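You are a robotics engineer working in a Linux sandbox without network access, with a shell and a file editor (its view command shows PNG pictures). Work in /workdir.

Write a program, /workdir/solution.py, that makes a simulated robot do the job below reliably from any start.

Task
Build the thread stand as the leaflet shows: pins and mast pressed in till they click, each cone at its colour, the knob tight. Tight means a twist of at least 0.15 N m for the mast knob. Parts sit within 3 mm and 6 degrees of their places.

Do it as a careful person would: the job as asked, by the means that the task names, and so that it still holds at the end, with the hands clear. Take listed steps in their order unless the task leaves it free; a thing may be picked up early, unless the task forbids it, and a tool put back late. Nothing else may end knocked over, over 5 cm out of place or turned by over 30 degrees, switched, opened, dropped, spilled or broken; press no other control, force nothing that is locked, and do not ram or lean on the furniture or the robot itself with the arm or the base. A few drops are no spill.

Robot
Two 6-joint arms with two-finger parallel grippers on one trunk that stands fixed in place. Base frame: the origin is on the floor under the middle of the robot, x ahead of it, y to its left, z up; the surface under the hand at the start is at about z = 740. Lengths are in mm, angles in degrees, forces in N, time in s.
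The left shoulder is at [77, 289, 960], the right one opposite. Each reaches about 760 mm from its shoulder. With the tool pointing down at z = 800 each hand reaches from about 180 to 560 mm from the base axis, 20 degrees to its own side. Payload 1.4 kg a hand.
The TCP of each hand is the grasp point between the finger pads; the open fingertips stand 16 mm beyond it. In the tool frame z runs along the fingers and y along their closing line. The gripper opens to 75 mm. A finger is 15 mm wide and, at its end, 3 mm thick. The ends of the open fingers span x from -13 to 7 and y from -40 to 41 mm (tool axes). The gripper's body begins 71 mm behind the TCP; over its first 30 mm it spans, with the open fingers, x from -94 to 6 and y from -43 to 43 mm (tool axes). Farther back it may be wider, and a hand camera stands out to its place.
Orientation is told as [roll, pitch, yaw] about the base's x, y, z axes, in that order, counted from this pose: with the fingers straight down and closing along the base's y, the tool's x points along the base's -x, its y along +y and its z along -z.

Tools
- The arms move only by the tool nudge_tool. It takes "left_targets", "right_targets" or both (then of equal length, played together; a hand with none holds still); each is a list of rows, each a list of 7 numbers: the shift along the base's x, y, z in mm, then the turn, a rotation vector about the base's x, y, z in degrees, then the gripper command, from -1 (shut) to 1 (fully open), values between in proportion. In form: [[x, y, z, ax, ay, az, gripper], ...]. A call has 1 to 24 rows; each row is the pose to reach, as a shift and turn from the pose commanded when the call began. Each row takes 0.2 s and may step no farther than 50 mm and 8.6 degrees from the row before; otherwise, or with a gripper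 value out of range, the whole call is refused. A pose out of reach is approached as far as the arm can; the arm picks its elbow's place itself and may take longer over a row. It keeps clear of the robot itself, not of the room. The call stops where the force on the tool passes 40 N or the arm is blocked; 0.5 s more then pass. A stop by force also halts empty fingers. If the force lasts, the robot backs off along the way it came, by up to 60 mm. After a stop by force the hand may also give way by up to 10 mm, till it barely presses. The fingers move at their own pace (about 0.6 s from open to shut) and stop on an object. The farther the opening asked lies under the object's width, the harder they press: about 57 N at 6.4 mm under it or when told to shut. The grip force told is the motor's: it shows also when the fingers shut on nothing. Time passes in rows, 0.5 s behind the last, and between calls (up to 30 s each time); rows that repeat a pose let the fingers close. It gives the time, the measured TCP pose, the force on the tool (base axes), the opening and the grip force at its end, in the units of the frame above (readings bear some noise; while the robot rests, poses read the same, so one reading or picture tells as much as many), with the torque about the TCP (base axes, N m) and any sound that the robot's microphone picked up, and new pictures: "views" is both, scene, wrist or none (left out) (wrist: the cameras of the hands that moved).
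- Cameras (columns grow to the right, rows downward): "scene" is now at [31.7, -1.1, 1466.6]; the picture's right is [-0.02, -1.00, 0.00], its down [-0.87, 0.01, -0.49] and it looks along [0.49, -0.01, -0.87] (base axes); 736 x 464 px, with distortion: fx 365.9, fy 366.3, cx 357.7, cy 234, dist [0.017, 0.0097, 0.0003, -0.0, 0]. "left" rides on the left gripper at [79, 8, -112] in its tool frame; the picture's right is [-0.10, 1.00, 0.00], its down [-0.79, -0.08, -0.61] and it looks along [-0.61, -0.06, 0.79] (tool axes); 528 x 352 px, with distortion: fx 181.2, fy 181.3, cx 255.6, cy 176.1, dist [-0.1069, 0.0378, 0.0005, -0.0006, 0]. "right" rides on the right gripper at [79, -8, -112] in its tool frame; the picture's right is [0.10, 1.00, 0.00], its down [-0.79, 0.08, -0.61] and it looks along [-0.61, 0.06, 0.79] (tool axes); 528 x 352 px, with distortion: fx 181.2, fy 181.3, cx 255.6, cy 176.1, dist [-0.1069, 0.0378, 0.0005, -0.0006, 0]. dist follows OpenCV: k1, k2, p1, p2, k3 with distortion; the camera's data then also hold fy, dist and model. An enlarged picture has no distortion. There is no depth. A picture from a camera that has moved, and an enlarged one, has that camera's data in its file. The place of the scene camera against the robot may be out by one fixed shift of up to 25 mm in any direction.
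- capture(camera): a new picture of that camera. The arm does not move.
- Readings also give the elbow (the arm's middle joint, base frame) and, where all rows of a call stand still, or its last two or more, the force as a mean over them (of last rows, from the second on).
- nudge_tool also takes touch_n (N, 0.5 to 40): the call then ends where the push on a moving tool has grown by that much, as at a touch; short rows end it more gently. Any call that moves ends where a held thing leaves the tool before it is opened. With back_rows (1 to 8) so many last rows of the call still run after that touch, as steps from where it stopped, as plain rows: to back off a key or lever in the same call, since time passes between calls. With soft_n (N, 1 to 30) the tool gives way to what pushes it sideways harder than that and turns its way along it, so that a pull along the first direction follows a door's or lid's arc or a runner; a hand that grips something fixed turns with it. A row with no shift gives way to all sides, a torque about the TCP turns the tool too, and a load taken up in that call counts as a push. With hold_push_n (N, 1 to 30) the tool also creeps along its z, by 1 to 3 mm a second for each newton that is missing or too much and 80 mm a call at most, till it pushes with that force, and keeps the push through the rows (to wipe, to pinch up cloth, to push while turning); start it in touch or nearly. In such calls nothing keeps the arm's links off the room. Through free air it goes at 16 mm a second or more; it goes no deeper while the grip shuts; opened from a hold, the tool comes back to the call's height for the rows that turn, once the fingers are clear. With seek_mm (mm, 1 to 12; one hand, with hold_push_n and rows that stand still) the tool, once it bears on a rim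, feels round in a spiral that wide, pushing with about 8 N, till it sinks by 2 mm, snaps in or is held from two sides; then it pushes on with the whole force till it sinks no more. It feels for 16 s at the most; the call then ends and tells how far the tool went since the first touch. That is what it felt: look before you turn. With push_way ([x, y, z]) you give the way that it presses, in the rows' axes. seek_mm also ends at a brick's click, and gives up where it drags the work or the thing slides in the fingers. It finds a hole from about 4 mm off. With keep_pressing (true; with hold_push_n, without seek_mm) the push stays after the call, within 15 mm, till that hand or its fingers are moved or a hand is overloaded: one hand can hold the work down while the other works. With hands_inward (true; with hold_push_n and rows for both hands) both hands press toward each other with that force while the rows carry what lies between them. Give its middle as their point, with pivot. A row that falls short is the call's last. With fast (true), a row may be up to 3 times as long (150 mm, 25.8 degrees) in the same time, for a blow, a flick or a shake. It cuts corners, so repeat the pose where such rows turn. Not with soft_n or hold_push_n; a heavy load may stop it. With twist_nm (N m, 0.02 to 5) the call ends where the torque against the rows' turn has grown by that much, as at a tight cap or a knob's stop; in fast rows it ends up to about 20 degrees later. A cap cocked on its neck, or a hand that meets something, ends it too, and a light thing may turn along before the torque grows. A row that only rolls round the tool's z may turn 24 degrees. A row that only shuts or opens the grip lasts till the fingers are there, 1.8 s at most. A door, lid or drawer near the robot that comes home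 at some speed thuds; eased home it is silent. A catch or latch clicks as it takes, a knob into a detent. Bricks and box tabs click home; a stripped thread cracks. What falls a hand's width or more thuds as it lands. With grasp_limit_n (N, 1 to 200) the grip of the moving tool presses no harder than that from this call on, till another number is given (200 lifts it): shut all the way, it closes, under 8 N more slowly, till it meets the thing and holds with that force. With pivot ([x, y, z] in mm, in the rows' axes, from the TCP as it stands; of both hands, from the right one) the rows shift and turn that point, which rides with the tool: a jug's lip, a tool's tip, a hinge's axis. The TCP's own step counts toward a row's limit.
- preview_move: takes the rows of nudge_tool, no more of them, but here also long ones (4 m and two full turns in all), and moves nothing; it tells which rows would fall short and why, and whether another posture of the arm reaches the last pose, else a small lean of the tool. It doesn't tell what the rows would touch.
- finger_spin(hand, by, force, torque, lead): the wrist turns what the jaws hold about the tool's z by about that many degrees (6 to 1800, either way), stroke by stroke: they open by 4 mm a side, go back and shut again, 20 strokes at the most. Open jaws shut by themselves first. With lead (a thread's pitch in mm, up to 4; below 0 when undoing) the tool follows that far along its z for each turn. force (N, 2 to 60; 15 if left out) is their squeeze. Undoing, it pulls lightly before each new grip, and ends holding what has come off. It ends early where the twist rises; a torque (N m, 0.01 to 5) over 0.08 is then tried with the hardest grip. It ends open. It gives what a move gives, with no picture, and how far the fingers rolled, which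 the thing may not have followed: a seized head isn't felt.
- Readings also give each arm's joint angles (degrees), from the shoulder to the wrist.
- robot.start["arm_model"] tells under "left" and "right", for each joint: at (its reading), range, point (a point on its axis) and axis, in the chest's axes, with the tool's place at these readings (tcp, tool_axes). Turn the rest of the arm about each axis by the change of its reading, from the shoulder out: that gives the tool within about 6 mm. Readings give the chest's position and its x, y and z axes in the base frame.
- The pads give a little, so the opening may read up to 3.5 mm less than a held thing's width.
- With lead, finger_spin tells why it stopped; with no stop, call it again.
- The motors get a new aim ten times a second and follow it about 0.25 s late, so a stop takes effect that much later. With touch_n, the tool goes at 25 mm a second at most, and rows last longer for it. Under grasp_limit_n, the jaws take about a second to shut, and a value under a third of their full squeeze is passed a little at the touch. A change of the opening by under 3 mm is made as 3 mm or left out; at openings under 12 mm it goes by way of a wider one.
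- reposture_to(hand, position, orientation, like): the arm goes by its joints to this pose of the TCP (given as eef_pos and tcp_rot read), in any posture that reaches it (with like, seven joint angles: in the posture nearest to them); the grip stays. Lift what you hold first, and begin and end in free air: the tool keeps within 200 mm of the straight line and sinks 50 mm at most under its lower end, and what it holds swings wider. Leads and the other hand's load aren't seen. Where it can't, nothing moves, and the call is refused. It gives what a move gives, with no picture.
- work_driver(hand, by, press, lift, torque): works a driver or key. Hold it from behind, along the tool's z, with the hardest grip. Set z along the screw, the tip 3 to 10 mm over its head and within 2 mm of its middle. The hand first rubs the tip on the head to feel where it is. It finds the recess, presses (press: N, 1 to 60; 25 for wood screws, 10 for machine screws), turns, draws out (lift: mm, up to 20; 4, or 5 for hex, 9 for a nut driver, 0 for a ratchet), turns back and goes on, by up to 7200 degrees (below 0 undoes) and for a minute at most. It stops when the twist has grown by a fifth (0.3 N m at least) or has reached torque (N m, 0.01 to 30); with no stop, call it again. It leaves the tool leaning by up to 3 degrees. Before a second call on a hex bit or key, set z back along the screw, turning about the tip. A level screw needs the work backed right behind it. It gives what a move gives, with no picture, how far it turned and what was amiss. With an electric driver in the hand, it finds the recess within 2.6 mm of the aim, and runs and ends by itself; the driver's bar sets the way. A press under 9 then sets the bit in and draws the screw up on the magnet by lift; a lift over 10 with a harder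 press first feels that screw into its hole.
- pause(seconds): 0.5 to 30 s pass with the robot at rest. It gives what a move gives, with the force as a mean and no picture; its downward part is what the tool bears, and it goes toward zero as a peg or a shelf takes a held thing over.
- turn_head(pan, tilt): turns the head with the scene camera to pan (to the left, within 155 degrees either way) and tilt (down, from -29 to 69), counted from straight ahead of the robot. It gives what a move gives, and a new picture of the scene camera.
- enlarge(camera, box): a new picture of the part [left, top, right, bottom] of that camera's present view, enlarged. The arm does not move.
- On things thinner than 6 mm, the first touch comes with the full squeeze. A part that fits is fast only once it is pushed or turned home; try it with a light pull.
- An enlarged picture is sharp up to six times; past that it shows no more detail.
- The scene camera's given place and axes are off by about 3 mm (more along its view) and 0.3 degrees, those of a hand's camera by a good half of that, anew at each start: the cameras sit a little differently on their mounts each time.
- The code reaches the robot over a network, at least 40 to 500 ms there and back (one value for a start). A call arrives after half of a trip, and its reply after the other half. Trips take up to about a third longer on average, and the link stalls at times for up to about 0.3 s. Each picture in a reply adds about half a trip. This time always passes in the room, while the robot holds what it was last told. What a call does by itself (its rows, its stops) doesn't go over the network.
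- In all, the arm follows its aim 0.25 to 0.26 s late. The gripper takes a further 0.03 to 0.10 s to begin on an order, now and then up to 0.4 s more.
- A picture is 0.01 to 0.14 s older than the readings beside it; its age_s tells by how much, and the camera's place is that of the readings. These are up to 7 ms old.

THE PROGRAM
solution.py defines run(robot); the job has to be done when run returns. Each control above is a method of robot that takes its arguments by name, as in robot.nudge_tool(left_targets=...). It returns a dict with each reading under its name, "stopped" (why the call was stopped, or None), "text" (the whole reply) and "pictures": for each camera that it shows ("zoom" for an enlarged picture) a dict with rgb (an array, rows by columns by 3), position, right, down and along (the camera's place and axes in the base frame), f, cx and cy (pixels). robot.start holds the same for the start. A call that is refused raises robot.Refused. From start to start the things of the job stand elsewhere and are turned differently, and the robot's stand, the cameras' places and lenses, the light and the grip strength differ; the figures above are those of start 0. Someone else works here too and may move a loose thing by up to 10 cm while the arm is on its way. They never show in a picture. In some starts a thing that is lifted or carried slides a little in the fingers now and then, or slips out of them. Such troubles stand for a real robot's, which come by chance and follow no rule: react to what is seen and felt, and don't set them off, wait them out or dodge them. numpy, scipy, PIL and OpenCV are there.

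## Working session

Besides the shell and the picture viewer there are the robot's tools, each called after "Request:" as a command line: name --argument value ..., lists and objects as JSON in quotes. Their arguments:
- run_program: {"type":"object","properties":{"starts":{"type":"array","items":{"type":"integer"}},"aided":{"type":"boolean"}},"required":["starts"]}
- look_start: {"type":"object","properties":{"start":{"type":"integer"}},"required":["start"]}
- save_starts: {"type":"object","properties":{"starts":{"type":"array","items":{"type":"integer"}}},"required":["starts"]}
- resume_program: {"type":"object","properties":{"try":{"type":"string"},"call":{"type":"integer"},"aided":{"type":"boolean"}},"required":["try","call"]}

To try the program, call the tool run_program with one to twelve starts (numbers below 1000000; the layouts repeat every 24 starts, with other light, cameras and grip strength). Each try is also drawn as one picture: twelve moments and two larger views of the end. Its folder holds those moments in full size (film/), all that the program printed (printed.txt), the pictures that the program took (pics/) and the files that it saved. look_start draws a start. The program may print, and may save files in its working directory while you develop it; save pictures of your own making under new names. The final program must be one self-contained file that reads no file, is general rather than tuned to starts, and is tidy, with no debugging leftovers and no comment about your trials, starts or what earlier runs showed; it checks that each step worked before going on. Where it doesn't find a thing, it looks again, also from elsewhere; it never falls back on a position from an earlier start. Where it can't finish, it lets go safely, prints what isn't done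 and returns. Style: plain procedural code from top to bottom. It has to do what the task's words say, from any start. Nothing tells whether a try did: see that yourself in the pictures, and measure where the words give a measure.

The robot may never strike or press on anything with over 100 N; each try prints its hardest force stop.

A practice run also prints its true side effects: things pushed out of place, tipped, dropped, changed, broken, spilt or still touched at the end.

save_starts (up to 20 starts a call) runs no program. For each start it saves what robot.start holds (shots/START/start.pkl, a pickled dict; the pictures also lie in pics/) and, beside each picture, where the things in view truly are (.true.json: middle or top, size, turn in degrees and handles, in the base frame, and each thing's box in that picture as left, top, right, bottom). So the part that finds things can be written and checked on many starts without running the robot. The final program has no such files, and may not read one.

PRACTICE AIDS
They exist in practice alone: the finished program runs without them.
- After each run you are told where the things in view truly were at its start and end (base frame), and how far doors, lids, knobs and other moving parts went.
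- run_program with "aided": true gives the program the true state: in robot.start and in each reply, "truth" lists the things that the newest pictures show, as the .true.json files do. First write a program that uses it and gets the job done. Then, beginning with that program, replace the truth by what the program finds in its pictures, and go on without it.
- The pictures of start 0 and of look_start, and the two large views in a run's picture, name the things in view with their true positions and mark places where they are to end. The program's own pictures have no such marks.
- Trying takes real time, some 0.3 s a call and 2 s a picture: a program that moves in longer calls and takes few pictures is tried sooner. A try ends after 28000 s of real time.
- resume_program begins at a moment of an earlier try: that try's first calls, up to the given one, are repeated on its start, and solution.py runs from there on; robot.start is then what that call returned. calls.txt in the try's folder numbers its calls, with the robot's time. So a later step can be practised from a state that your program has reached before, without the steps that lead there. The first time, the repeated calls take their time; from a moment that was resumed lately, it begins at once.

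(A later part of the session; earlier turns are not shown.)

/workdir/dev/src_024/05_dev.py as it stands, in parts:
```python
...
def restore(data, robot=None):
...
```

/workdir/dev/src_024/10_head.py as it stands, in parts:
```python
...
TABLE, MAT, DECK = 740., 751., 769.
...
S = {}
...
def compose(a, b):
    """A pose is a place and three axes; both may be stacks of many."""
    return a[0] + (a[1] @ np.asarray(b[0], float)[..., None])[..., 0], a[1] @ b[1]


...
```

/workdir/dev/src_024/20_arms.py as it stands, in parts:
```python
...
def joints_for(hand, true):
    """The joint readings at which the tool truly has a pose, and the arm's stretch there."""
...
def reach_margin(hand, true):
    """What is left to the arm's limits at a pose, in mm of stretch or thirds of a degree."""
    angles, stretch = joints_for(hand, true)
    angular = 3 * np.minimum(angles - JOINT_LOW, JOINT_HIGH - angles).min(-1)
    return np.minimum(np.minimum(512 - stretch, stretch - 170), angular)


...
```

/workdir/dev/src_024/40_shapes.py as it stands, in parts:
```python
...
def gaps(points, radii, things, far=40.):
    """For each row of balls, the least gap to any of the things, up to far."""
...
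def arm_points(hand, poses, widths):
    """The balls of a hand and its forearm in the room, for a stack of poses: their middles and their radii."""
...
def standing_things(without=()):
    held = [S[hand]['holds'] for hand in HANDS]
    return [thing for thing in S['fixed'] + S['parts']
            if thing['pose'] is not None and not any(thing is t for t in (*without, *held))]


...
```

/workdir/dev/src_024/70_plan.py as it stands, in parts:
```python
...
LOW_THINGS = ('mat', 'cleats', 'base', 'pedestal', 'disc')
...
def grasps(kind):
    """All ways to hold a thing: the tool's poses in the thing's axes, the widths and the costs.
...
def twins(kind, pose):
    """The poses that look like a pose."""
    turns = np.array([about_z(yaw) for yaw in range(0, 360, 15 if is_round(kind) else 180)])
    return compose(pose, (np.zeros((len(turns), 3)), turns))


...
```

```bash
cd /workdir/dev; cat > t10.py <<'E'
from off import *
for pk in ('024_start33/0413_survey','024_start42/0374_survey'):
    restore('/workdir/runs/'+pk+'.pkl')
    t=[p for p in S['parts'] if p['kind']=='holder' and not p['done']][0]; pose=t['pose']; hand='right'
    poses,widths,ex=grasps('holder')
    places,axes=twins('holder',pose); tools=compose((places[:,None],axes[:,None]),poses)
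    print(pk)
    for k in range(len(widths)):
        gt=np.degrees(np.arccos(-poses[1][k][2,2]))
        if ex[k] not in (.7,3,2.2,2.7,3.1) or (k<150 and not 95<gt<140) or 150<=k<300: continue
        for j in np.argsort(tools[1][:,k,2,2])[:1 if k<300 else 7]:
            T=(tools[0][j,k][None],tools[1][j,k][None])
            pts,rad=arm_points(hand,T,[widths[k]+14]); wary=rad+np.minimum(np.linalg.norm(pts[0]-pts[0,0],axis=1)/15,6)*(rad>0)
            o={f['kind']:round(gaps(pts,wary if f['kind'] in LOW_THINGS else rad,[f],30)[0],1) for f in standing_things([t])}
            print(k,ex[k],round(gt),'z',T[1][0][:,2].round(2),joints_for(hand,T)[0][0].round(),'m',reach_margin(hand,T).round(),'floor',((pts[...,2]-wary).min()-TABLE).round(1),{a:b for a,b in o.items() if b<30},'own',gaps(pts,rad,[t],4))
E
python3 t10.py | sed 's/np.float64//g' | cut -c1-200
```

```text
024_start33/0413_survey
107 0.7 98 z [ 0. -0. -1.] [ -6.  -8. 172.  14.  92. 176.] m [-175.] floor 6.4 {'plate': (-40.4), 'shoulder': (-12.9), 'mat': (22.0)} own [4.]
108 3.0 98 z [ 0. -0. -1.] [ -6. -10. 173.  15.  92. 176.] m [-174.] floor 8.1 {'plate': (-42.7), 'shoulder': (-16.1), 'mat': (26.0)} own [4.]
109 3.0 98 z [ 0. -0. -1.] [ -6.  -8. 171.  15.  92. 176.] m [-175.] floor 8.2 {'plate': (-36.9), 'shoulder': (-10.6), 'mat': (18.5)} own [4.]
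112 0.7 105 z [-0.1 -0.  -1. ] [ -5.  -1. 165.  22.  93. 177.] m [-178.] floor 5.6 {'plate': (-24.6), 'shoulder': (0.7), 'mat': (21.9)} own [4.]
113 3.0 105 z [-0.1 -0.  -1. ] [ -5.  -3. 165.  23.  93. 177.] m [-178.] floor 7.8 {'plate': (-28.4), 'shoulder': (-2.8), 'mat': (25.9)} own [4.]
114 3.0 105 z [-0.1 -0.  -1. ] [ -5.  -1. 164.  23.  93. 178.] m [-179.] floor 6.9 {'plate': (-21.0), 'shoulder': (1.7), 'mat': (18.4)} own [4.]
117 0.7 112 z [-0.2  0.  -1. ] [ -4.   6. 157.  30.  93. 178.] m [-181.] floor 4.8 {'plate': (-9.3), 'shoulder': (8.9), 'mat': (21.6)} own [4.]
118 3.0 112 z [-0.2  0.  -1. ] [ -4.   4. 158.  31.  93. 178.] m [-181.] floor 7.4 {'plate': (-12.8), 'shoulder': (4.9), 'mat': (25.3)} own [4.]
119 3.0 112 z [-0.2  0.  -1. ] [ -4.   6. 156.  30.  93. 179.] m [-182.] floor 5.5 {'plate': (-5.5), 'shoulder': (12.2), 'mat': (17.9)} own [4.]
122 0.7 120 z [-0.4  0.  -0.9] [ -4.  13. 150.  38.  93. 179.] m [-184.] floor 4.0 {'plate': (4.4), 'shoulder': (24.9), 'mat': (20.0)} own [4.]
123 3.0 120 z [-0.4  0.  -0.9] [ -4.  11. 151.  38.  93. 179.] m [-184.] floor 7.1 {'plate': (1.4), 'shoulder': (21.8), 'mat': (24.1)} own [4.]
124 3.0 120 z [-0.4  0.  -0.9] [ -4.  13. 149.  38.  93. 179.] m [-184.] floor 4.3 {'plate': (8.3), 'shoulder': (28.7), 'mat': (16.7)} own [4.]
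127 0.7 128 z [-0.5  0.  -0.9] [ -3.  20. 143.  45.  94. 180.] m [-186.] floor 3.4 {'plate': (19.0), 'mat': (18.7)} own [4.]
128 3.0 128 z [-0.5  0.  -0.9] [ -3.  19. 143.  46.  94. 180.] m [-186.] floor 6.9 {'plate': (16.3), 'mat': (22.5)} own [4.]
129 3.0 128 z [-0.5  0.  -0.9] [ -3.  21. 142.  45.  94. 180.] m [-186.] floor 3.2 {'plate': (22.8), 'mat': (15.0)} own [4.]
132 0.7 135 z [-0.6  0.  -0.8] [ -3.  27. 136.  53.  94. 180.] m [-187.] floor 3.0 {'mat': (16.7)} own [4.]
133 3.0 135 z [-0.6  0.  -0.8] [ -3.  26. 136.  53.  94. 180.] m [-187.] floor 6.7 {'mat': (20.9)} own [4.]
134 3.0 135 z [-0.6  0.  -0.8] [ -3.  28. 135.  53.  94. 181.] m [-188.] floor 2.2 {'mat': (13.7)} own [4.]
300 2.2 90 z [ 0.1 -0.  -1. ] [-24.   3. 168.   1.  88.  69.] m [-56.] floor -6.0 {'plate': (-5.1), 'shoulder': (1.7), 'mat': (3.2)} own [4.]
300 2.2 90 z [ 0.1  0.3 -1. ] [-37.  15. 160.   6.  75.  54.] m [-23.] floor -7.2 {'plate': (-3.9), 'shoulder': (29.7), 'mat': (3.0), 'mast': (14.6)} own [4.]
300 2.2 90 z [ 0.1 -0.3 -1. ] [ -5.  -3. 171.   1. 105.  87.] m [-69.] floor -7.5 {'plate': (-7.4), 'shoulder': (-11.8), 'mat': (3.0)} own [4.]
300 2.2 90 z [ 0.1  0.5 -0.9] [-46.  29. 150.  17.  65.  41.] m [22.] floor -7.4 {'plate': (-3.0), 'shoulder': (25.7), 'mat': (1.5), 'block': (19.7), 'mast': (18.3)} own [4.]
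300 2.2 90 z [ 0.1 -0.5 -0.9] [ 15.   4. 167.   8. 122. 109.] m [-54.] floor -7.8 {'plate': (-8.7), 'shoulder': (-1.0), 'mat': (2.8)} own [4.]
300 2.2 90 z [ 0.1  0.7 -0.7] [-50.  44. 138.  31.  59.  29.] m [72.] floor -16.9 {'plate': (-1.5), 'mat': (-16.1), 'block': (14.4)} own [4.]
300 2.2 90 z [ 0.1 -0.7 -0.7] [ 30.  19. 158.  22. 132. 134.] m [-47.] floor -7.2 {'plate': (-9.0), 'shoulder': (26.8), 'mat': (1.6)} own [4.]
301 2.7 90 z [ 0.1 -0.  -1. ] [-24.   0. 168.   3.  88.  69.] m [-56.] floor -1.1 {'plate': (-5.8), 'shoulder': (1.2), 'mat': (4.7)} own [4.]
301 2.7 90 z [ 0.1  0.3 -1. ] [-38.  13. 160.   8.  75.  53.] m [-22.] floor -2.4 {'plate': (-4.6), 'shoulder': (28.6), 'mat': (3.7), 'mast': (15.7)} own [4.]
301 2.7 90 z [ 0.1 -0.3 -1. ] [ -4.  -5. 171.   4. 105.  88.] m [-67.] floor -2.7 {'plate': (-8.0), 'shoulder': (-10.5), 'mat': (3.8)} own [4.]
301 2.7 90 z [ 0.1  0.5 -0.9] [-46.  28. 149.  19.  66.  40.] m [23.] floor -3.1 {'plate': (-3.7), 'shoulder': (25.3), 'mat': (3.3), 'block': (21.1), 'mast': (20.3)} own [4.]
301 2.7 90 z [ 0.1 -0.5 -0.9] [ 16.   2. 167.  11. 122. 111.] m [-51.] floor -3.6 {'plate': (-9.3), 'shoulder': (-0.3), 'mat': (3.4)} own [4.]
301 2.7 90 z [ 0.1  0.7 -0.7] [-51.  43. 137.  32.  60.  29.] m [74.] floor -13.3 {'plate': (-2.1), 'mat': (-12.6), 'block': (14.6), 'mast': (29.8)} own [4.]
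301 2.7 90 z [ 0.1 -0.7 -0.7] [ 31.  18. 157.  25. 132. 135.] m [-51.] floor -3.7 {'plate': (-9.5), 'shoulder': (27.0), 'mat': (3.2)} own [4.]
302 3.1 90 z [ 0.1 -0.  -1. ] [-24.  -2. 168.   5.  88.  68.] m [-55.] floor 2.9 {'plate': (-6.4), 'shoulder': (1.2), 'mat': (5.3)} own [4.]
302 3.1 90 z [ 0.1  0.3 -1. ] [-38.  12. 160.  10.  75.  53.] m [-21.] floor 1.4 {'plate': (-5.1), 'shoulder': (27.9), 'mat': (5.3), 'mast': (16.8)} own [4.]
302 3.1 90 z [ 0.1 -0.3 -1. ] [ -4.  -7. 170.   7. 106.  88.] m [-66.] floor 1.2 {'plate': (-8.6), 'shoulder': (-9.1), 'mat': (5.1)} own [4.]
302 3.1 90 z [ 0.1  0.5 -0.9] [-47.  27. 149.  20.  66.  40.] m [24.] floor 0.4 {'plate': (-4.2), 'shoulder': (25.1), 'mat': (4.1), 'block': (22.7), 'mast': (22.0)} own [4.]
302 3.1 90 z [ 0.1 -0.5 -0.9] [ 17.   1. 167.  13. 122. 112.] m [-50.] floor -0.1 {'plate': (-9.8), 'shoulder': (0.6), 'mat': (4.9)} own [4.]
302 3.1 90 z [ 0.1  0.7 -0.7] [-51.  43. 137.  34.  60.  28.] m [75.] floor -10.5 {'plate': (-2.5), 'mat': (-9.8), 'block': (15.1), 'mast': (29.4)} own [4.]
302 3.1 90 z [ 0.1 -0.7 -0.7] [ 32.  18. 157.  27. 131. 136.] m [-55.] floor -0.9 {'plate': (-9.8), 'shoulder': (24.0), 'mat': (3.7)} own [4.]
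303 2.2 90 z [ 0.1 -0.  -1. ] [ 13.   2. 169.   1.  94. -74.] m [-62.] floor -6.0 {'plate': (-4.0), 'shoulder': (-8.0), 'mat': (3.1)} own [4.]
303 2.2 90 z [ 0.1  0.3 -1. ] [ -6.  -2. 169.   5.  77. -94.] m [-62.] floor -7.4 {'plate': (-5.8), 'shoulder': (-6.3), 'mat': (3.1)} own [4.]
303 2.2 90 z [ 0.1 -0.3 -1. ] [ 29.  14. 164.   3. 108. -57.] m [-37.] floor -7.2 {'plate': (-3.3), 'shoulder': (17.8), 'mat': (2.8)} own [4.]
303 2.2 90 z [ 0.1  0.5 -0.9] [ -25.    7.  163.   15.   62. -116.] m [-36.] floor -7.9 {'plate': (-7.8), 'shoulder': (21.0), 'mat': (2.9)} own [4.]
303 2.2 90 z [ 0.1 -0.5 -0.9] [ 39.  29. 154.  12. 119. -43.] m [4.] floor -7.4 {'plate': (-2.9), 'mat': (1.1)} own [4.]
303 2.2 90 z [ 0.1  0.7 -0.7] [ -38.   21.  153.   30.   54. -137.] m [-57.] floor -7.2 {'plate': (-8.9), 'shoulder': (29.8), 'mat': (1.8), 'mast': (12.9)} own [4.]
303 2.2 90 z [ 0.1 -0.7 -0.7] [ 44.  44. 142.  25. 126. -30.] m [53.] floor -17.2 {'plate': (-0.1), 'mat': (-16.5)} own [4.]
304 2.7 90 z [ 0.1 -0.  -1. ] [ 13.  -1. 169.   3.  94. -74.] m [-61.] floor -1.1 {'plate': (-4.7), 'shoulder': (-8.0), 'mat': (4.8)} own [4.]
304 2.7 90 z [ 0.1  0.3 -1. ] [ -7.  -4. 169.   8.  77. -95.] m [-60.] floor -2.7 {'plate': (-6.5), 'shoulder': (-5.3), 'mat': (4.0)} own [4.]
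304 2.7 90 z [ 0.1 -0.3 -1. ] [ 29.  12. 163.   5. 108. -57.] m [-36.] floor -2.4 {'plate': (-4.0), 'shoulder': (16.5), 'mat': (3.5)} own [4.]
304 2.7 90 z [ 0.1  0.5 -0.9] [ -26.    5.  163.   18.   62. -117.] m [-34.] floor -3.6 {'plate': (-8.5), 'shoulder': (21.8), 'mat': (3.6)} own [4.]
304 2.7 90 z [ 0.1 -0.5 -0.9] [ 40.  28. 154.  14. 119. -42.] m [5.] floor -3.1 {'plate': (-3.4), 'mat': (3.1)} own [4.]
304 2.7 90 z [ 0.1  0.7 -0.7] [ -39.   21.  152.   32.   55. -138.] m [-61.] floor -3.7 {'plate': (-9.5), 'shoulder': (26.8), 'mat': (3.3), 'mast': (13.7)} own [4.]
304 2.7 90 z [ 0.1 -0.7 -0.7] [ 45.  43. 142.  27. 126. -29.] m [55.] floor -13.7 {'plate': (-0.5), 'mat': (-13.0)} own [4.]
305 3.1 90 z [ 0.1 -0.  -1. ] [ 13.  -3. 169.   6.  94. -74.] m [-60.] floor 2.9 {'plate': (-5.2), 'shoulder': (-7.4), 'mat': (5.3)} own [4.]
305 3.1 90 z [ 0.1  0.3 -1. ] [ -7.  -6. 169.  10.  76. -95.] m [-59.] floor 1.2 {'plate': (-7.0), 'shoulder': (-4.2), 'mat': (5.2)} own [4.]
305 3.1 90 z [ 0.1 -0.3 -1. ] [ 30.  10. 163.   7. 108. -56.] m [-35.] floor 1.4 {'plate': (-4.5), 'shoulder': (15.6), 'mat': (5.1)} own [4.]
305 3.1 90 z [ 0.1  0.5 -0.9] [ -26.    4.  162.   20.   62. -118.] m [-32.] floor -0.1 {'plate': (-9.0), 'shoulder': (22.6), 'mat': (5.0)} own [4.]
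305 3.1 90 z [ 0.1 -0.5 -0.9] [ 40.  27. 153.  15. 118. -41.] m [6.] floor 0.4 {'plate': (-3.6), 'mat': (3.8)} own [4.]
305 3.1 90 z [ 0.1  0.7 -0.7] [ -39.   20.  152.   34.   55. -139.] m [-64.] floor -0.9 {'plate': (-9.9), 'shoulder': (24.5), 'mat': (3.9), 'mast': (14.6)} own [4.]
305 3.1 90 z [ 0.1 -0.7 -0.7] [ 46.  43. 141.  28. 125. -28.] m [56.] floor -10.9 {'plate': (-0.9), 'mat': (-10.2)} own [4.]
024_start42/0374_survey
107 0.7 98 z [ 0. -0. -1.] [  28.    0.  167.   13.   92. -157.] m [-117.] floor 6.1 {'plate': (-40.0), 'shoulder': (-2.5), 'mat': (15.2)} own [4.]
108 3.0 98 z [ 0. -0. -1.] [  28.   -1.  167.   13.   92. -156.] m [-115.] floor 7.8 {'plate': (-42.6), 'shoulder': (-4.5), 'mat': (19.2)} own [4.]
109 3.0 98 z [ 0. -0. -1.] [  27.    0.  166.   14.   92. -157.] m [-118.] floor 7.9 {'plate': (-36.6), 'shoulder': (0.2), 'mat': (11.8)} own [4.]
112 0.7 105 z [-0.1 -0.  -1. ] [  24.    5.  160.   22.   89. -160.] m [-127.] floor 5.3 {'plate': (-24.3), 'shoulder': (15.0), 'mat': (15.1)} own [4.]
113 3.0 105 z [-0.1 -0.  -1. ] [  25.    4.  160.   23.   89. -160.] m [-126.] floor 7.5 {'plate': (-28.1), 'shoulder': (11.2), 'mat': (19.3)} own [4.]
114 3.0 105 z [-0.1 -0.  -1. ] [  24.    5.  159.   23.   89. -161.] m [-128.] floor 6.6 {'plate': (-20.7), 'shoulder': (17.1), 'mat': (11.9)} own [4.]
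117 0.7 112 z [-0.2 -0.  -1. ] [  22.   11.  153.   31.   87. -163.] m [-136.] floor 4.5 {'plate': (-11.6), 'shoulder': (26.0), 'mat': (14.8)} own [4.]
118 3.0 112 z [-0.2 -0.  -1. ] [  22.    9.  153.   31.   87. -163.] m [-135.] floor 7.1 {'plate': (-15.1), 'shoulder': (22.6), 'mat': (18.6)} own [4.]
119 3.0 112 z [-0.2 -0.  -1. ] [  21.   11.  152.   31.   87. -164.] m [-137.] floor 5.3 {'plate': (-7.8), 'shoulder': (29.1), 'mat': (11.2)} own [4.]
122 0.7 120 z [-0.4 -0.  -0.9] [  20.   17.  145.   39.   86. -166.] m [-143.] floor 3.7 {'plate': (2.1), 'mat': (14.1)} own [4.]
123 3.0 120 z [-0.4 -0.  -0.9] [  20.   16.  146.   40.   86. -165.] m [-142.] floor 6.8 {'plate': (-1.0), 'mat': (18.1)} own [4.]
124 3.0 120 z [-0.4 -0.  -0.9] [  19.   17.  144.   40.   86. -166.] m [-144.] floor 4.0 {'plate': (6.0), 'mat': (10.8)} own [4.]
127 0.7 128 z [-0.5 -0.1 -0.9] [  18.   24.  138.   47.   85. -168.] m [-149.] floor 3.1 {'plate': (16.6), 'mat': (12.6)} own [4.]
128 3.0 128 z [-0.5 -0.1 -0.9] [  18.   22.  138.   48.   85. -168.] m [-149.] floor 6.6 {'plate': (13.9), 'mat': (16.7)} own [4.]
129 3.0 128 z [-0.5 -0.1 -0.9] [  18.   24.  137.   48.   85. -168.] m [-150.] floor 2.9 {'plate': (20.4), 'mat': (9.4)} own [4.]
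132 0.7 135 z [-0.6 -0.1 -0.8] [  17.   30.  131.   55.   84. -170.] m [-155.] floor 2.7 {'mat': (11.2)} own [4.]
133 3.0 135 z [-0.6 -0.1 -0.8] [  17.   29.  131.   56.   84. -170.] m [-155.] floor 6.4 {'plate': (29.4), 'mat': (15.0)} own [4.]
134 3.0 135 z [-0.6 -0.1 -0.8] [  17.   31.  130.   56.   84. -170.] m [-156.] floor 1.9 {'mat': (7.6)} own [4.]
300 2.2 90 z [ 0.1 -0.  -1. ] [  8.   5. 168.  -1.  92.  94.] m [-55.] floor -6.2 {'plate': (-3.5), 'shoulder': (-8.5), 'mat': (-1.6)} own [4.]
300 2.2 90 z [ 0.1  0.2 -1. ] [ -8.  13. 166.  -4.  75.  77.] m [-48.] floor -7.2 {'plate': (-1.6), 'shoulder': (0.4), 'mat': (-3.1), 'block': (28.8), 'mast': (-1.6)} own [4.]
300 2.2 90 z [ 0.2 -0.3 -0.9] [ 26.   6. 164.   9. 108. 112.] m [-37.] floor -7.6 {'plate': (-4.6), 'shoulder': (9.0), 'mat': (-1.9)} own [4.]
300 2.2 90 z [ 0.1  0.5 -0.9] [-21.  27. 159.   0.  61.  61.] m [-18.] floor -7.4 {'plate': (0.9), 'shoulder': (28.9), 'mat': (-3.2), 'block': (5.8), 'mast': (-2.8)} own [4.]
300 2.2 90 z [ 0.2 -0.5 -0.8] [ 39.  15. 155.  23. 120. 130.] m [-36.] floor -7.9 {'plate': (-5.4), 'mat': (-2.2)} own [4.]
300 2.2 90 z [ 0.1  0.7 -0.7] [-28.  41. 149.  12.  50.  46.] m [27.] floor -15.5 {'plate': (3.8), 'mat': (-15.2), 'block': (-0.7), 'mast': (12.1)} own [4.]
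300 2.2 90 z [ 0.1 -0.7 -0.7] [ 48.  29. 143.  40. 126. 148.] m [-89.] floor -7.2 {'plate': (-10.8), 'mat': (-2.5)} own [4.]
301 2.7 90 z [ 0.1 -0.  -1. ] [  8.   2. 168.   2.  92.  94.] m [-54.] floor -1.2 {'plate': (-4.2), 'shoulder': (-8.4), 'mat': (-1.0)} own [4.]
301 2.7 90 z [ 0.1  0.2 -1. ] [ -9.  11. 166.  -2.  75.  76.] m [-47.] floor -2.4 {'plate': (-2.2), 'shoulder': (-1.3), 'mat': (-1.0), 'mast': (-0.4)} own [4.]
301 2.7 90 z [ 0.2 -0.3 -0.9] [ 26.   4. 163.  11. 108. 112.] m [-35.] floor -2.8 {'plate': (-5.4), 'shoulder': (9.5), 'mat': (-0.9)} own [4.]
301 2.7 90 z [ 0.1  0.5 -0.9] [-21.  25. 159.   2.  61.  60.] m [-17.] floor -3.1 {'plate': (0.5), 'shoulder': (29.4), 'mat': (-2.0), 'block': (8.7), 'mast': (-0.3)} own [4.]
301 2.7 90 z [ 0.2 -0.5 -0.8] [ 40.  14. 154.  25. 120. 131.] m [-39.] floor -3.6 {'plate': (-6.2), 'mat': (-0.7)} own [4.]
301 2.7 90 z [ 0.1  0.7 -0.7] [-29.  40. 148.  14.  51.  45.] m [29.] floor -12.0 {'plate': (3.6), 'mat': (-13.8), 'block': (-0.5), 'mast': (12.3)} own [4.]
301 2.7 90 z [ 0.1 -0.7 -0.7] [ 49.  28. 142.  42. 126. 148.] m [-91.] floor -3.7 {'plate': (-9.6), 'mat': (-1.7)} own [4.]
302 3.1 90 z [ 0.1 -0.  -1. ] [  8.   0. 168.   4.  92.  94.] m [-54.] floor 2.8 {'plate': (-4.7), 'shoulder': (-7.7), 'mat': (-0.4)} own [4.]
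302 3.1 90 z [ 0.1  0.2 -1. ] [ -9.   9. 166.   0.  75.  76.] m [-47.] floor 1.4 {'plate': (-2.6), 'shoulder': (-2.3), 'mat': (-0.5), 'mast': (0.9)} own [4.]
302 3.1 90 z [ 0.2 -0.3 -0.9] [ 27.   2. 163.  13. 108. 113.] m [-34.] floor 1.0 {'plate': (-6.0), 'shoulder': (10.1), 'mat': (0.3)} own [4.]
302 3.1 90 z [ 0.1  0.5 -0.9] [-22.  24. 159.   4.  61.  59.] m [-16.] floor 0.4 {'plate': (0.2), 'shoulder': (29.9), 'mat': (-0.5), 'block': (11.3), 'mast': (1.9)} own [4.]
302 3.1 90 z [ 0.2 -0.5 -0.8] [ 41.  13. 154.  27. 119. 132.] m [-41.] floor -0.2 {'plate': (-6.9), 'mat': (-0.1)} own [4.]
302 3.1 90 z [ 0.1  0.7 -0.7] [-30.  40. 148.  16.  51.  44.] m [30.] floor -9.1 {'plate': (3.4), 'mat': (-11.4), 'block': (-0.2), 'mast': (12.5)} own [4.]
302 3.1 90 z [ 0.1 -0.7 -0.7] [ 50.  28. 142.  43. 125. 149.] m [-93.] floor -1.0 {'plate': (-9.7), 'mat': (-0.4)} own [4.]
303 2.2 90 z [ 0.1 -0.  -1. ] [ 38.  10. 161.   3.  96. -57.] m [-23.] floor -6.1 {'plate': (-9.8), 'shoulder': (25.1), 'mat': (-1.7)} own [4.]
303 2.2 90 z [ 0.1  0.2 -1. ] [ 24.   4. 167.  -2.  80. -71.] m [-50.] floor -7.4 {'plate': (-10.7), 'shoulder': (-2.7), 'mat': (-2.7)} own [4.]
303 2.2 90 z [ 0.2 -0.3 -0.9] [ 47.  22. 151.  13. 107. -45.] m [18.] floor -7.3 {'plate': (-7.7), 'mat': (-1.8)} own [4.]
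303 2.2 90 z [ 0.1  0.5 -0.9] [  6.   5. 168.  -2.  62. -88.] m [-55.] floor -7.9 {'plate': (-10.5), 'shoulder': (-8.6), 'mat': (-2.7)} own [4.]
303 2.2 90 z [ 0.2 -0.5 -0.8] [ 53.  35. 139.  26. 116. -35.] m [65.] floor -7.4 {'plate': (-14.4), 'mat': (-2.2)} own [4.]
303 2.2 90 z [ 0.1  0.7 -0.7] [ -10.   16.  163.    7.   46. -110.] m [-31.] floor -7.3 {'plate': (-9.0), 'shoulder': (15.8), 'mat': (-2.6), 'block': (29.0), 'mast': (-7.1)} own [4.]
303 2.2 90 z [ 0.1 -0.7 -0.7] [ 57.  49. 126.  41. 121. -24.] m [116.] floor -18.7 {'plate': (-11.4), 'mat': (-17.9)} own [4.]
304 2.7 90 z [ 0.1 -0.  -1. ] [ 38.   8. 160.   5.  96. -57.] m [-23.] floor -1.2 {'plate': (-10.5), 'shoulder': (24.2), 'mat': (-1.1)} own [4.]
304 2.7 90 z [ 0.1  0.2 -1. ] [ 23.   1. 167.   0.  80. -71.] m [-50.] floor -2.6 {'plate': (-11.3), 'shoulder': (-2.8), 'mat': (-1.1)} own [4.]
304 2.7 90 z [ 0.2 -0.3 -0.9] [ 48.  20. 151.  15. 107. -45.] m [18.] floor -2.5 {'plate': (-8.5), 'mat': (-0.9)} own [4.]
304 2.7 90 z [ 0.1  0.5 -0.9] [  5.   3. 168.   1.  62. -89.] m [-54.] floor -3.6 {'plate': (-10.9), 'shoulder': (-8.3), 'mat': (-1.0)} own [4.]
304 2.7 90 z [ 0.2 -0.5 -0.8] [ 54.  34. 139.  28. 116. -34.] m [67.] floor -3.1 {'plate': (-15.2), 'mat': (-1.4)} own [4.]
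304 2.7 90 z [ 0.1  0.7 -0.7] [ -11.   15.  162.   10.   46. -112.] m [-29.] floor -3.8 {'plate': (-9.2), 'shoulder': (16.3), 'mat': (-1.7), 'mast': (-7.3)} own [4.]
304 2.7 90 z [ 0.1 -0.7 -0.7] [ 57.  48. 126.  43. 121. -24.] m [118.] floor -15.3 {'plate': (-12.2), 'mat': (-14.4)} own [4.]
305 3.1 90 z [ 0.1 -0.  -1. ] [ 38.   7. 160.   7.  96. -57.] m [-22.] floor 2.8 {'plate': (-11.1), 'shoulder': (23.7), 'mat': (-0.5)} own [4.]
305 3.1 90 z [ 0.1  0.2 -1. ] [ 23.  -0. 167.   2.  80. -72.] m [-49.] floor 1.2 {'plate': (-11.8), 'shoulder': (-2.4), 'mat': (-0.6)} own [4.]
305 3.1 90 z [ 0.2 -0.3 -0.9] [ 48.  19. 151.  16. 107. -45.] m [19.] floor 1.3 {'plate': (-9.1), 'mat': (0.2)} own [4.]
305 3.1 90 z [ 0.1  0.5 -0.9] [  5.   2. 167.   3.  62. -90.] m [-53.] floor -0.1 {'plate': (-11.2), 'shoulder': (-7.6), 'mat': (-0.7)} own [4.]
305 3.1 90 z [ 0.2 -0.5 -0.8] [ 54.  33. 139.  29. 115. -34.] m [68.] floor 0.3 {'plate': (-15.6), 'mat': (-0.1)} own [4.]
305 3.1 90 z [ 0.1  0.7 -0.7] [ -12.   14.  162.   13.   47. -113.] m [-27.] floor -0.9 {'plate': (-9.4), 'shoulder': (17.0), 'mat': (-0.6), 'mast': (-7.0)} own [4.]
305 3.1 90 z [ 0.1 -0.7 -0.7] [ 58.  48. 125.  44. 121. -23.] m [119.] floor -12.5 {'plate': (-12.8), 'mat': (-11.7)} own [4.]
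```

```bash
cd /workdir/dev; wc -l src/*.py; cat src/10_head.py; cat src/20_arms.py
```

```text
    94 src/05_dev.py
   112 src/10_head.py
   195 src/20_arms.py
   167 src/30_cameras.py
   242 src/40_shapes.py
   194 src/50_base.py
   340 src/60_parts.py
   166 src/70_plan.py
   414 src/80_handling.py
   100 src/85_survey.py
   178 src/88_knob.py
   151 src/90_job.py
  2353 total
"""Builds the thread stand of the leaflet with two soft arms.

Everything is measured in pictures.  The head camera finds the base and the parts; the hand cameras
find the base again and so tell where the hands truly are, which the motors' readings do not.
Lengths are in mm, angles in degrees.
"""
import contextlib
import functools
import itertools

import cv2
import numpy as np
from scipy.linalg import block_diag
from scipy.ndimage import gaussian_filter1d

UP = np.array([0., 0., 1.])
EYE3 = np.eye(3)
DOWN = np.diag([-1., 1., -1.])
HANDS = ('left', 'right')

# Heights of the table, the mat on it and the top of the stand's base.
TABLE, MAT, DECK = 740., 751., 769.
PIN_HOLES = (122., 52., -52., -122.)

# The state of a run: the robot, its last reading, both arms and all that has been found.
S = {}


class Trouble(Exception):
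    """A step did not work out."""


# ---------------------------------------------------------------- geometry

def turn(vector):
    return cv2.Rodrigues(np.radians(np.asarray(vector, float)))[0]


def turn_of(matrix):
    return np.degrees(cv2.Rodrigues(np.asarray(matrix, float))[0].ravel())


def length(vector):
    return float(np.linalg.norm(vector))


def unit(vector):
    return vector / max(length(vector), 1e-9)


def heading(vector):
    return float(np.degrees(np.arctan2(vector[1], vector[0])))


def wrapped(angle, period=360.):
    return (angle + period / 2) % period - period / 2


def about_z(angle):
    return turn([0, 0, angle])


def leaning(yaw, tilt):
    """The tool pointing down, its tip swung outward by tilt toward the direction yaw."""
    return about_z(yaw) @ turn([0, -tilt, 0]) @ DOWN


def swing(start, end):
    """The shortest turn that brings one direction onto another."""
    axis = np.cross(start, end)
    return turn(unit(axis) * np.degrees(np.arctan2(length(axis), start @ end)))


def compose(a, b):
    """A pose is a place and three axes; both may be stacks of many."""
    return a[0] + (a[1] @ np.asarray(b[0], float)[..., None])[..., 0], a[1] @ b[1]


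def inverse(a):
    back = np.swapaxes(a[1], -1, -2)
    return -(back @ a[0][..., None])[..., 0], back


def stacked(poses):
    return np.array([pose[0] for pose in poses]), np.array([pose[1] for pose in poses])


def raised(pose, height):
    return pose[0] + height * UP, pose[1]


def shifted(pose, shift):
    return pose[0] + shift, pose[1]


def between(a, b, share):
    return a[0] + share * (b[0] - a[0]), turn(share * turn_of(b[1] @ a[1].T)) @ a[1]


def difference(a, b):
    """The shift and the turn that lead from pose b to pose a."""
    return np.r_[a[0] - b[0], turn_of(a[1] @ b[1].T)]


def displaced(pose, step):
    return pose[0] + step[:3], turn(step[3:]) @ pose[1]


def jacobian(function, x, step=1e-3):
    value = function(x)
    return value, np.stack([(function(x + step * e) - value) / step for e in np.eye(len(x))], -1)


# ---------------------------------------------------------------- the arms

UPPER_ARM, FOREARM, FOREARM_BEND, WRIST = 264., 252.24, 13.76, 74.
TCP_FROM_WRIST = np.array([44., 0., 166.3])
JOINT_LOW = np.array([-140., -80., 2., -88., 2., -118.])
JOINT_HIGH = np.array([140., 115., 175., 88., 178., 118.])
JOINT_PLAY = np.array([.05, .27, .12, .52, .52, .55])

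# Spread of the errors of a reading: six joint offsets, a shift, the camera's mount (shift and turn)
# and a remainder (shift and turn) that holds only near the present posture.
ERROR_SPREAD = np.array([.6, .6, .6, 3, 3, 3, 15, 15, 15, .4, .4, .4, .3, .3, .3, .7, .7, .7, .17, .17, .17])

# What play in the joints or a load can add to that remainder.
SLACK = np.r_[np.zeros(15), 3, 3, 3, .8, .8, .8]


def side_of(hand):
    return 1. if hand == 'right' else -1.


def other(hand):
    return 'left' if hand == 'right' else 'right'


def shoulder(hand):
    return S[hand]['shoulder']


def joints(hand, pose):
    """The joint angles for a read pose, and how far the arm is stretched between shoulder and wrist."""
    side = side_of(hand)
    x, y, z = np.moveaxis(pose[0] - pose[1] @ TCP_FROM_WRIST - shoulder(hand), -1, 0)
    azimuth = np.arctan2(y, x)
    ahead, left, up = np.moveaxis(pose[1], (-2, -1), (0, 1))
    outward = np.cos(azimuth) * ahead + np.sin(azimuth) * left
    across = np.cos(azimuth) * left - np.sin(azimuth) * ahead
    sway = -np.arcsin(np.clip(across[2], -1, 1))
    pitch = np.arctan2(outward[2], up[2]) % (2 * np.pi)
    roll = np.arctan2(across[0], across[1])
    out, high = np.hypot(x, y) - 20 - WRIST * np.sin(pitch), z - WRIST * np.cos(pitch)
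    stretch = np.hypot(out, high)
    bend = np.arccos(np.clip((stretch ** 2 - UPPER_ARM ** 2 - FOREARM ** 2) / (2 * UPPER_ARM * FOREARM), -1, 1))
    lift = np.arctan2(out, high) - np.arctan2(FOREARM * np.sin(bend), UPPER_ARM + FOREARM * np.cos(bend))
    elbow = bend + np.radians(FOREARM_BEND)
    angles = [side * azimuth, lift, elbow, pitch - lift - elbow, np.pi / 2 + side * sway, side * roll]
    return np.degrees(np.stack(angles, -1)), stretch


def forward(hand, angles):
    side = side_of(hand)
    slopes = np.radians([angles[1], angles[1] + angles[2] - FOREARM_BEND, angles[1:4].sum()])
    links = np.array([UPPER_ARM, FOREARM, WRIST])
    plane = about_z(side * angles[0])
    axes = plane @ turn([0, angles[1:4].sum(), 0]) @ turn([side * (angles[4] - 90), 0, 0]) @ about_z(side * angles[5])
    wrist = shoulder(hand) + plane @ [20 + links @ np.sin(slopes), 0, links @ np.cos(slopes)]
    return wrist + axes @ TCP_FROM_WRIST, axes


def true_of(hand, read, errors=None):
    """Where the tool truly is at a read pose."""
    e = S[hand]['errors'] if errors is None else errors
    place, axes = forward(hand, joints(hand, read)[0] + e[:6])
    return displaced((place + e[6:9] + axes @ e[9:12], axes @ turn(e[12:15])), e[15:])


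def joints_for(hand, true):
    """The joint readings at which the tool truly has a pose, and the arm's stretch there."""
    e = S[hand]['errors']
    place, axes = displaced(true, -e[15:])
    axes = axes @ turn(-e[12:15])
    angles, stretch = joints(hand, (place - e[6:9] - axes @ e[9:12], axes))
    return angles - e[:6], stretch


def reach_margin(hand, true):
    """What is left to the arm's limits at a pose, in mm of stretch or thirds of a degree."""
    angles, stretch = joints_for(hand, true)
    angular = 3 * np.minimum(angles - JOINT_LOW, JOINT_HIGH - angles).min(-1)
    return np.minimum(np.minimum(512 - stretch, stretch - 170), angular)


def reading(hand):
    roll, pitch, yaw = S['reading'][hand + '_tcp_rot']
    axes = about_z(yaw) @ turn([0, pitch, 0]) @ turn([roll, 0, 0]) @ DOWN
    return np.array(S['reading'][hand + '_eef_pos'], float), axes


def tool(hand):
    return true_of(hand, reading(hand))


def opening(hand):
    return float(S['reading'][hand + '_gripper_width'])


def start_arms():
    for hand in HANDS:
        start = S['robot'].start
        picture = start['pictures'][hand]
        read = reading(hand)
        mount = compose(inverse(read), camera_pose(picture))
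        axis = np.array(start['chest position'], float) + start['arm_model'][hand]['point'][0]
        S[hand] = dict(
            shoulder=np.array([axis[0], axis[1], start['chest position'][2]]), command=read, grip=1., holds=None,
            lost=False, errors=np.zeros(21), doubt=np.diag(ERROR_SPREAD ** 2), checked_at=None, lens=picture,
            mount=mount, told_mount=mount)


def read_angles(hand):
    return joints(hand, reading(hand))[0]


def send(hand, reads, grips=None, views='none', **options):
    """Plays read poses, 24 rows to a call, till something stops the hand; returns the last reply."""
    arm = S[hand]
    grips = [arm['grip']] * len(reads) if grips is None else grips
    for first in range(0, len(reads), 24):
        last = min(first + 24, len(reads)) - 1
        rows = [[float(v) for v in (*difference(reads[k], arm['command']), grips[k])] for k in range(first, last + 1)]
        S['reading'] = reply = S['robot'].nudge_tool(**{hand + '_targets': rows}, views=views, **options)
        S['heard'] += reply['text'].partition('heard:')[2].partition('\n')[0]
        arm['command'], arm['grip'] = reads[last], grips[last]
        if reply['stopped']:
            arm['command'] = reading(hand)
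            arm['lost'] = arm['lost'] or 'left the tool' in reply['stopped']
            break
    return reply


def rows_to(start, end, shift=48., angle=8.3):
    step = difference(end, start)
    count = int(np.ceil(max(length(step[:3]) / shift, length(step[3:]) / angle, 1e-6)))
    return [between(start, end, (k + 1) / count) for k in range(count)]


def drive(hand, postures, rest=1, **options):
    """Commands one set of joint angles after the other, and repeats the last."""
    reads = [S[hand]['command']]
    for angles in postures:
        reads += rows_to(reads[-1], forward(hand, angles))
    return send(hand, reads[1:] + reads[-1:] * rest, **options)


def move(hand, *poses, shift=38., **options):
    """Moves through true poses, with a little more for the joints' friction; returns why it stopped."""
    path = [tool(hand)]
    for pose in poses:
        path += rows_to(path[-1], pose, shift, 7.)
    angles = joints_for(hand, stacked(path))[0]
    return drive(hand, angles[1:] + JOINT_PLAY * np.clip(np.diff(angles, axis=0) / .1, -1, 1), **options)['stopped']


def anchor(hand):
    """In free air the command cannot lie farther off than the joints' friction allows; the rest is sag or drift."""
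    angles = read_angles(hand)
    lead = joints(hand, S[hand]['command'])[0] - angles
    S[hand]['command'] = forward(hand, angles + np.clip(lead, -JOINT_PLAY, JOINT_PLAY))


def miss_of(hand, goal, point):
    """The way from a point of the tool to where a pose would have it."""
    return compose(goal, (point, EYE3))[0] - compose(tool(hand), (point, EYE3))[0]


def joint_slopes(hand, angles, point):
    """How a point of the tool moves with each joint, in mm a degree."""
    return jacobian(lambda a: compose(forward(hand, a), (point, EYE3))[0], angles)[1]


def settle(hand, goal, within=1., point=(0, 0, 0), along=UP, tries=12):
    """Creeps up to a true pose till a point of the tool is near a line through its place, or the tool touches.

    The wrist's joints stick too much for small steps, so these are left to the first three.
    """
    for attempt in range(tries):
        anchor(hand)
        angles, miss = read_angles(hand), miss_of(hand, goal, point)
        askew = length(difference(goal, tool(hand))[3:]) > 1.2 + attempt / 10
        if length(miss - miss[2] * along) < within + attempt / 15 and abs(miss[2]) < 1.5 + attempt / 10 and not askew:
            break
        way = joints_for(hand, goal)[0] - angles
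        if not askew:
            way = np.r_[.8 * np.linalg.solve(joint_slopes(hand, angles, point)[:, :3], miss), 0, 0, 0]
        if drive(hand, [angles + way + JOINT_PLAY * np.clip(way / .1, -1, 1)], rest=2, touch_n=10)['stopped']:
            break
    note('settle', hand, attempt, miss - miss[2] * along, miss[2], difference(goal, tool(hand))[3:])  #DEV


def grip_for(width):
    return float(np.clip(width / 37.5 - 1, -1, 1))


def set_opening(hand, width, **options):
    return send(hand, [S[hand]['command']] * 2, [grip_for(width)] * 2, **options)
```

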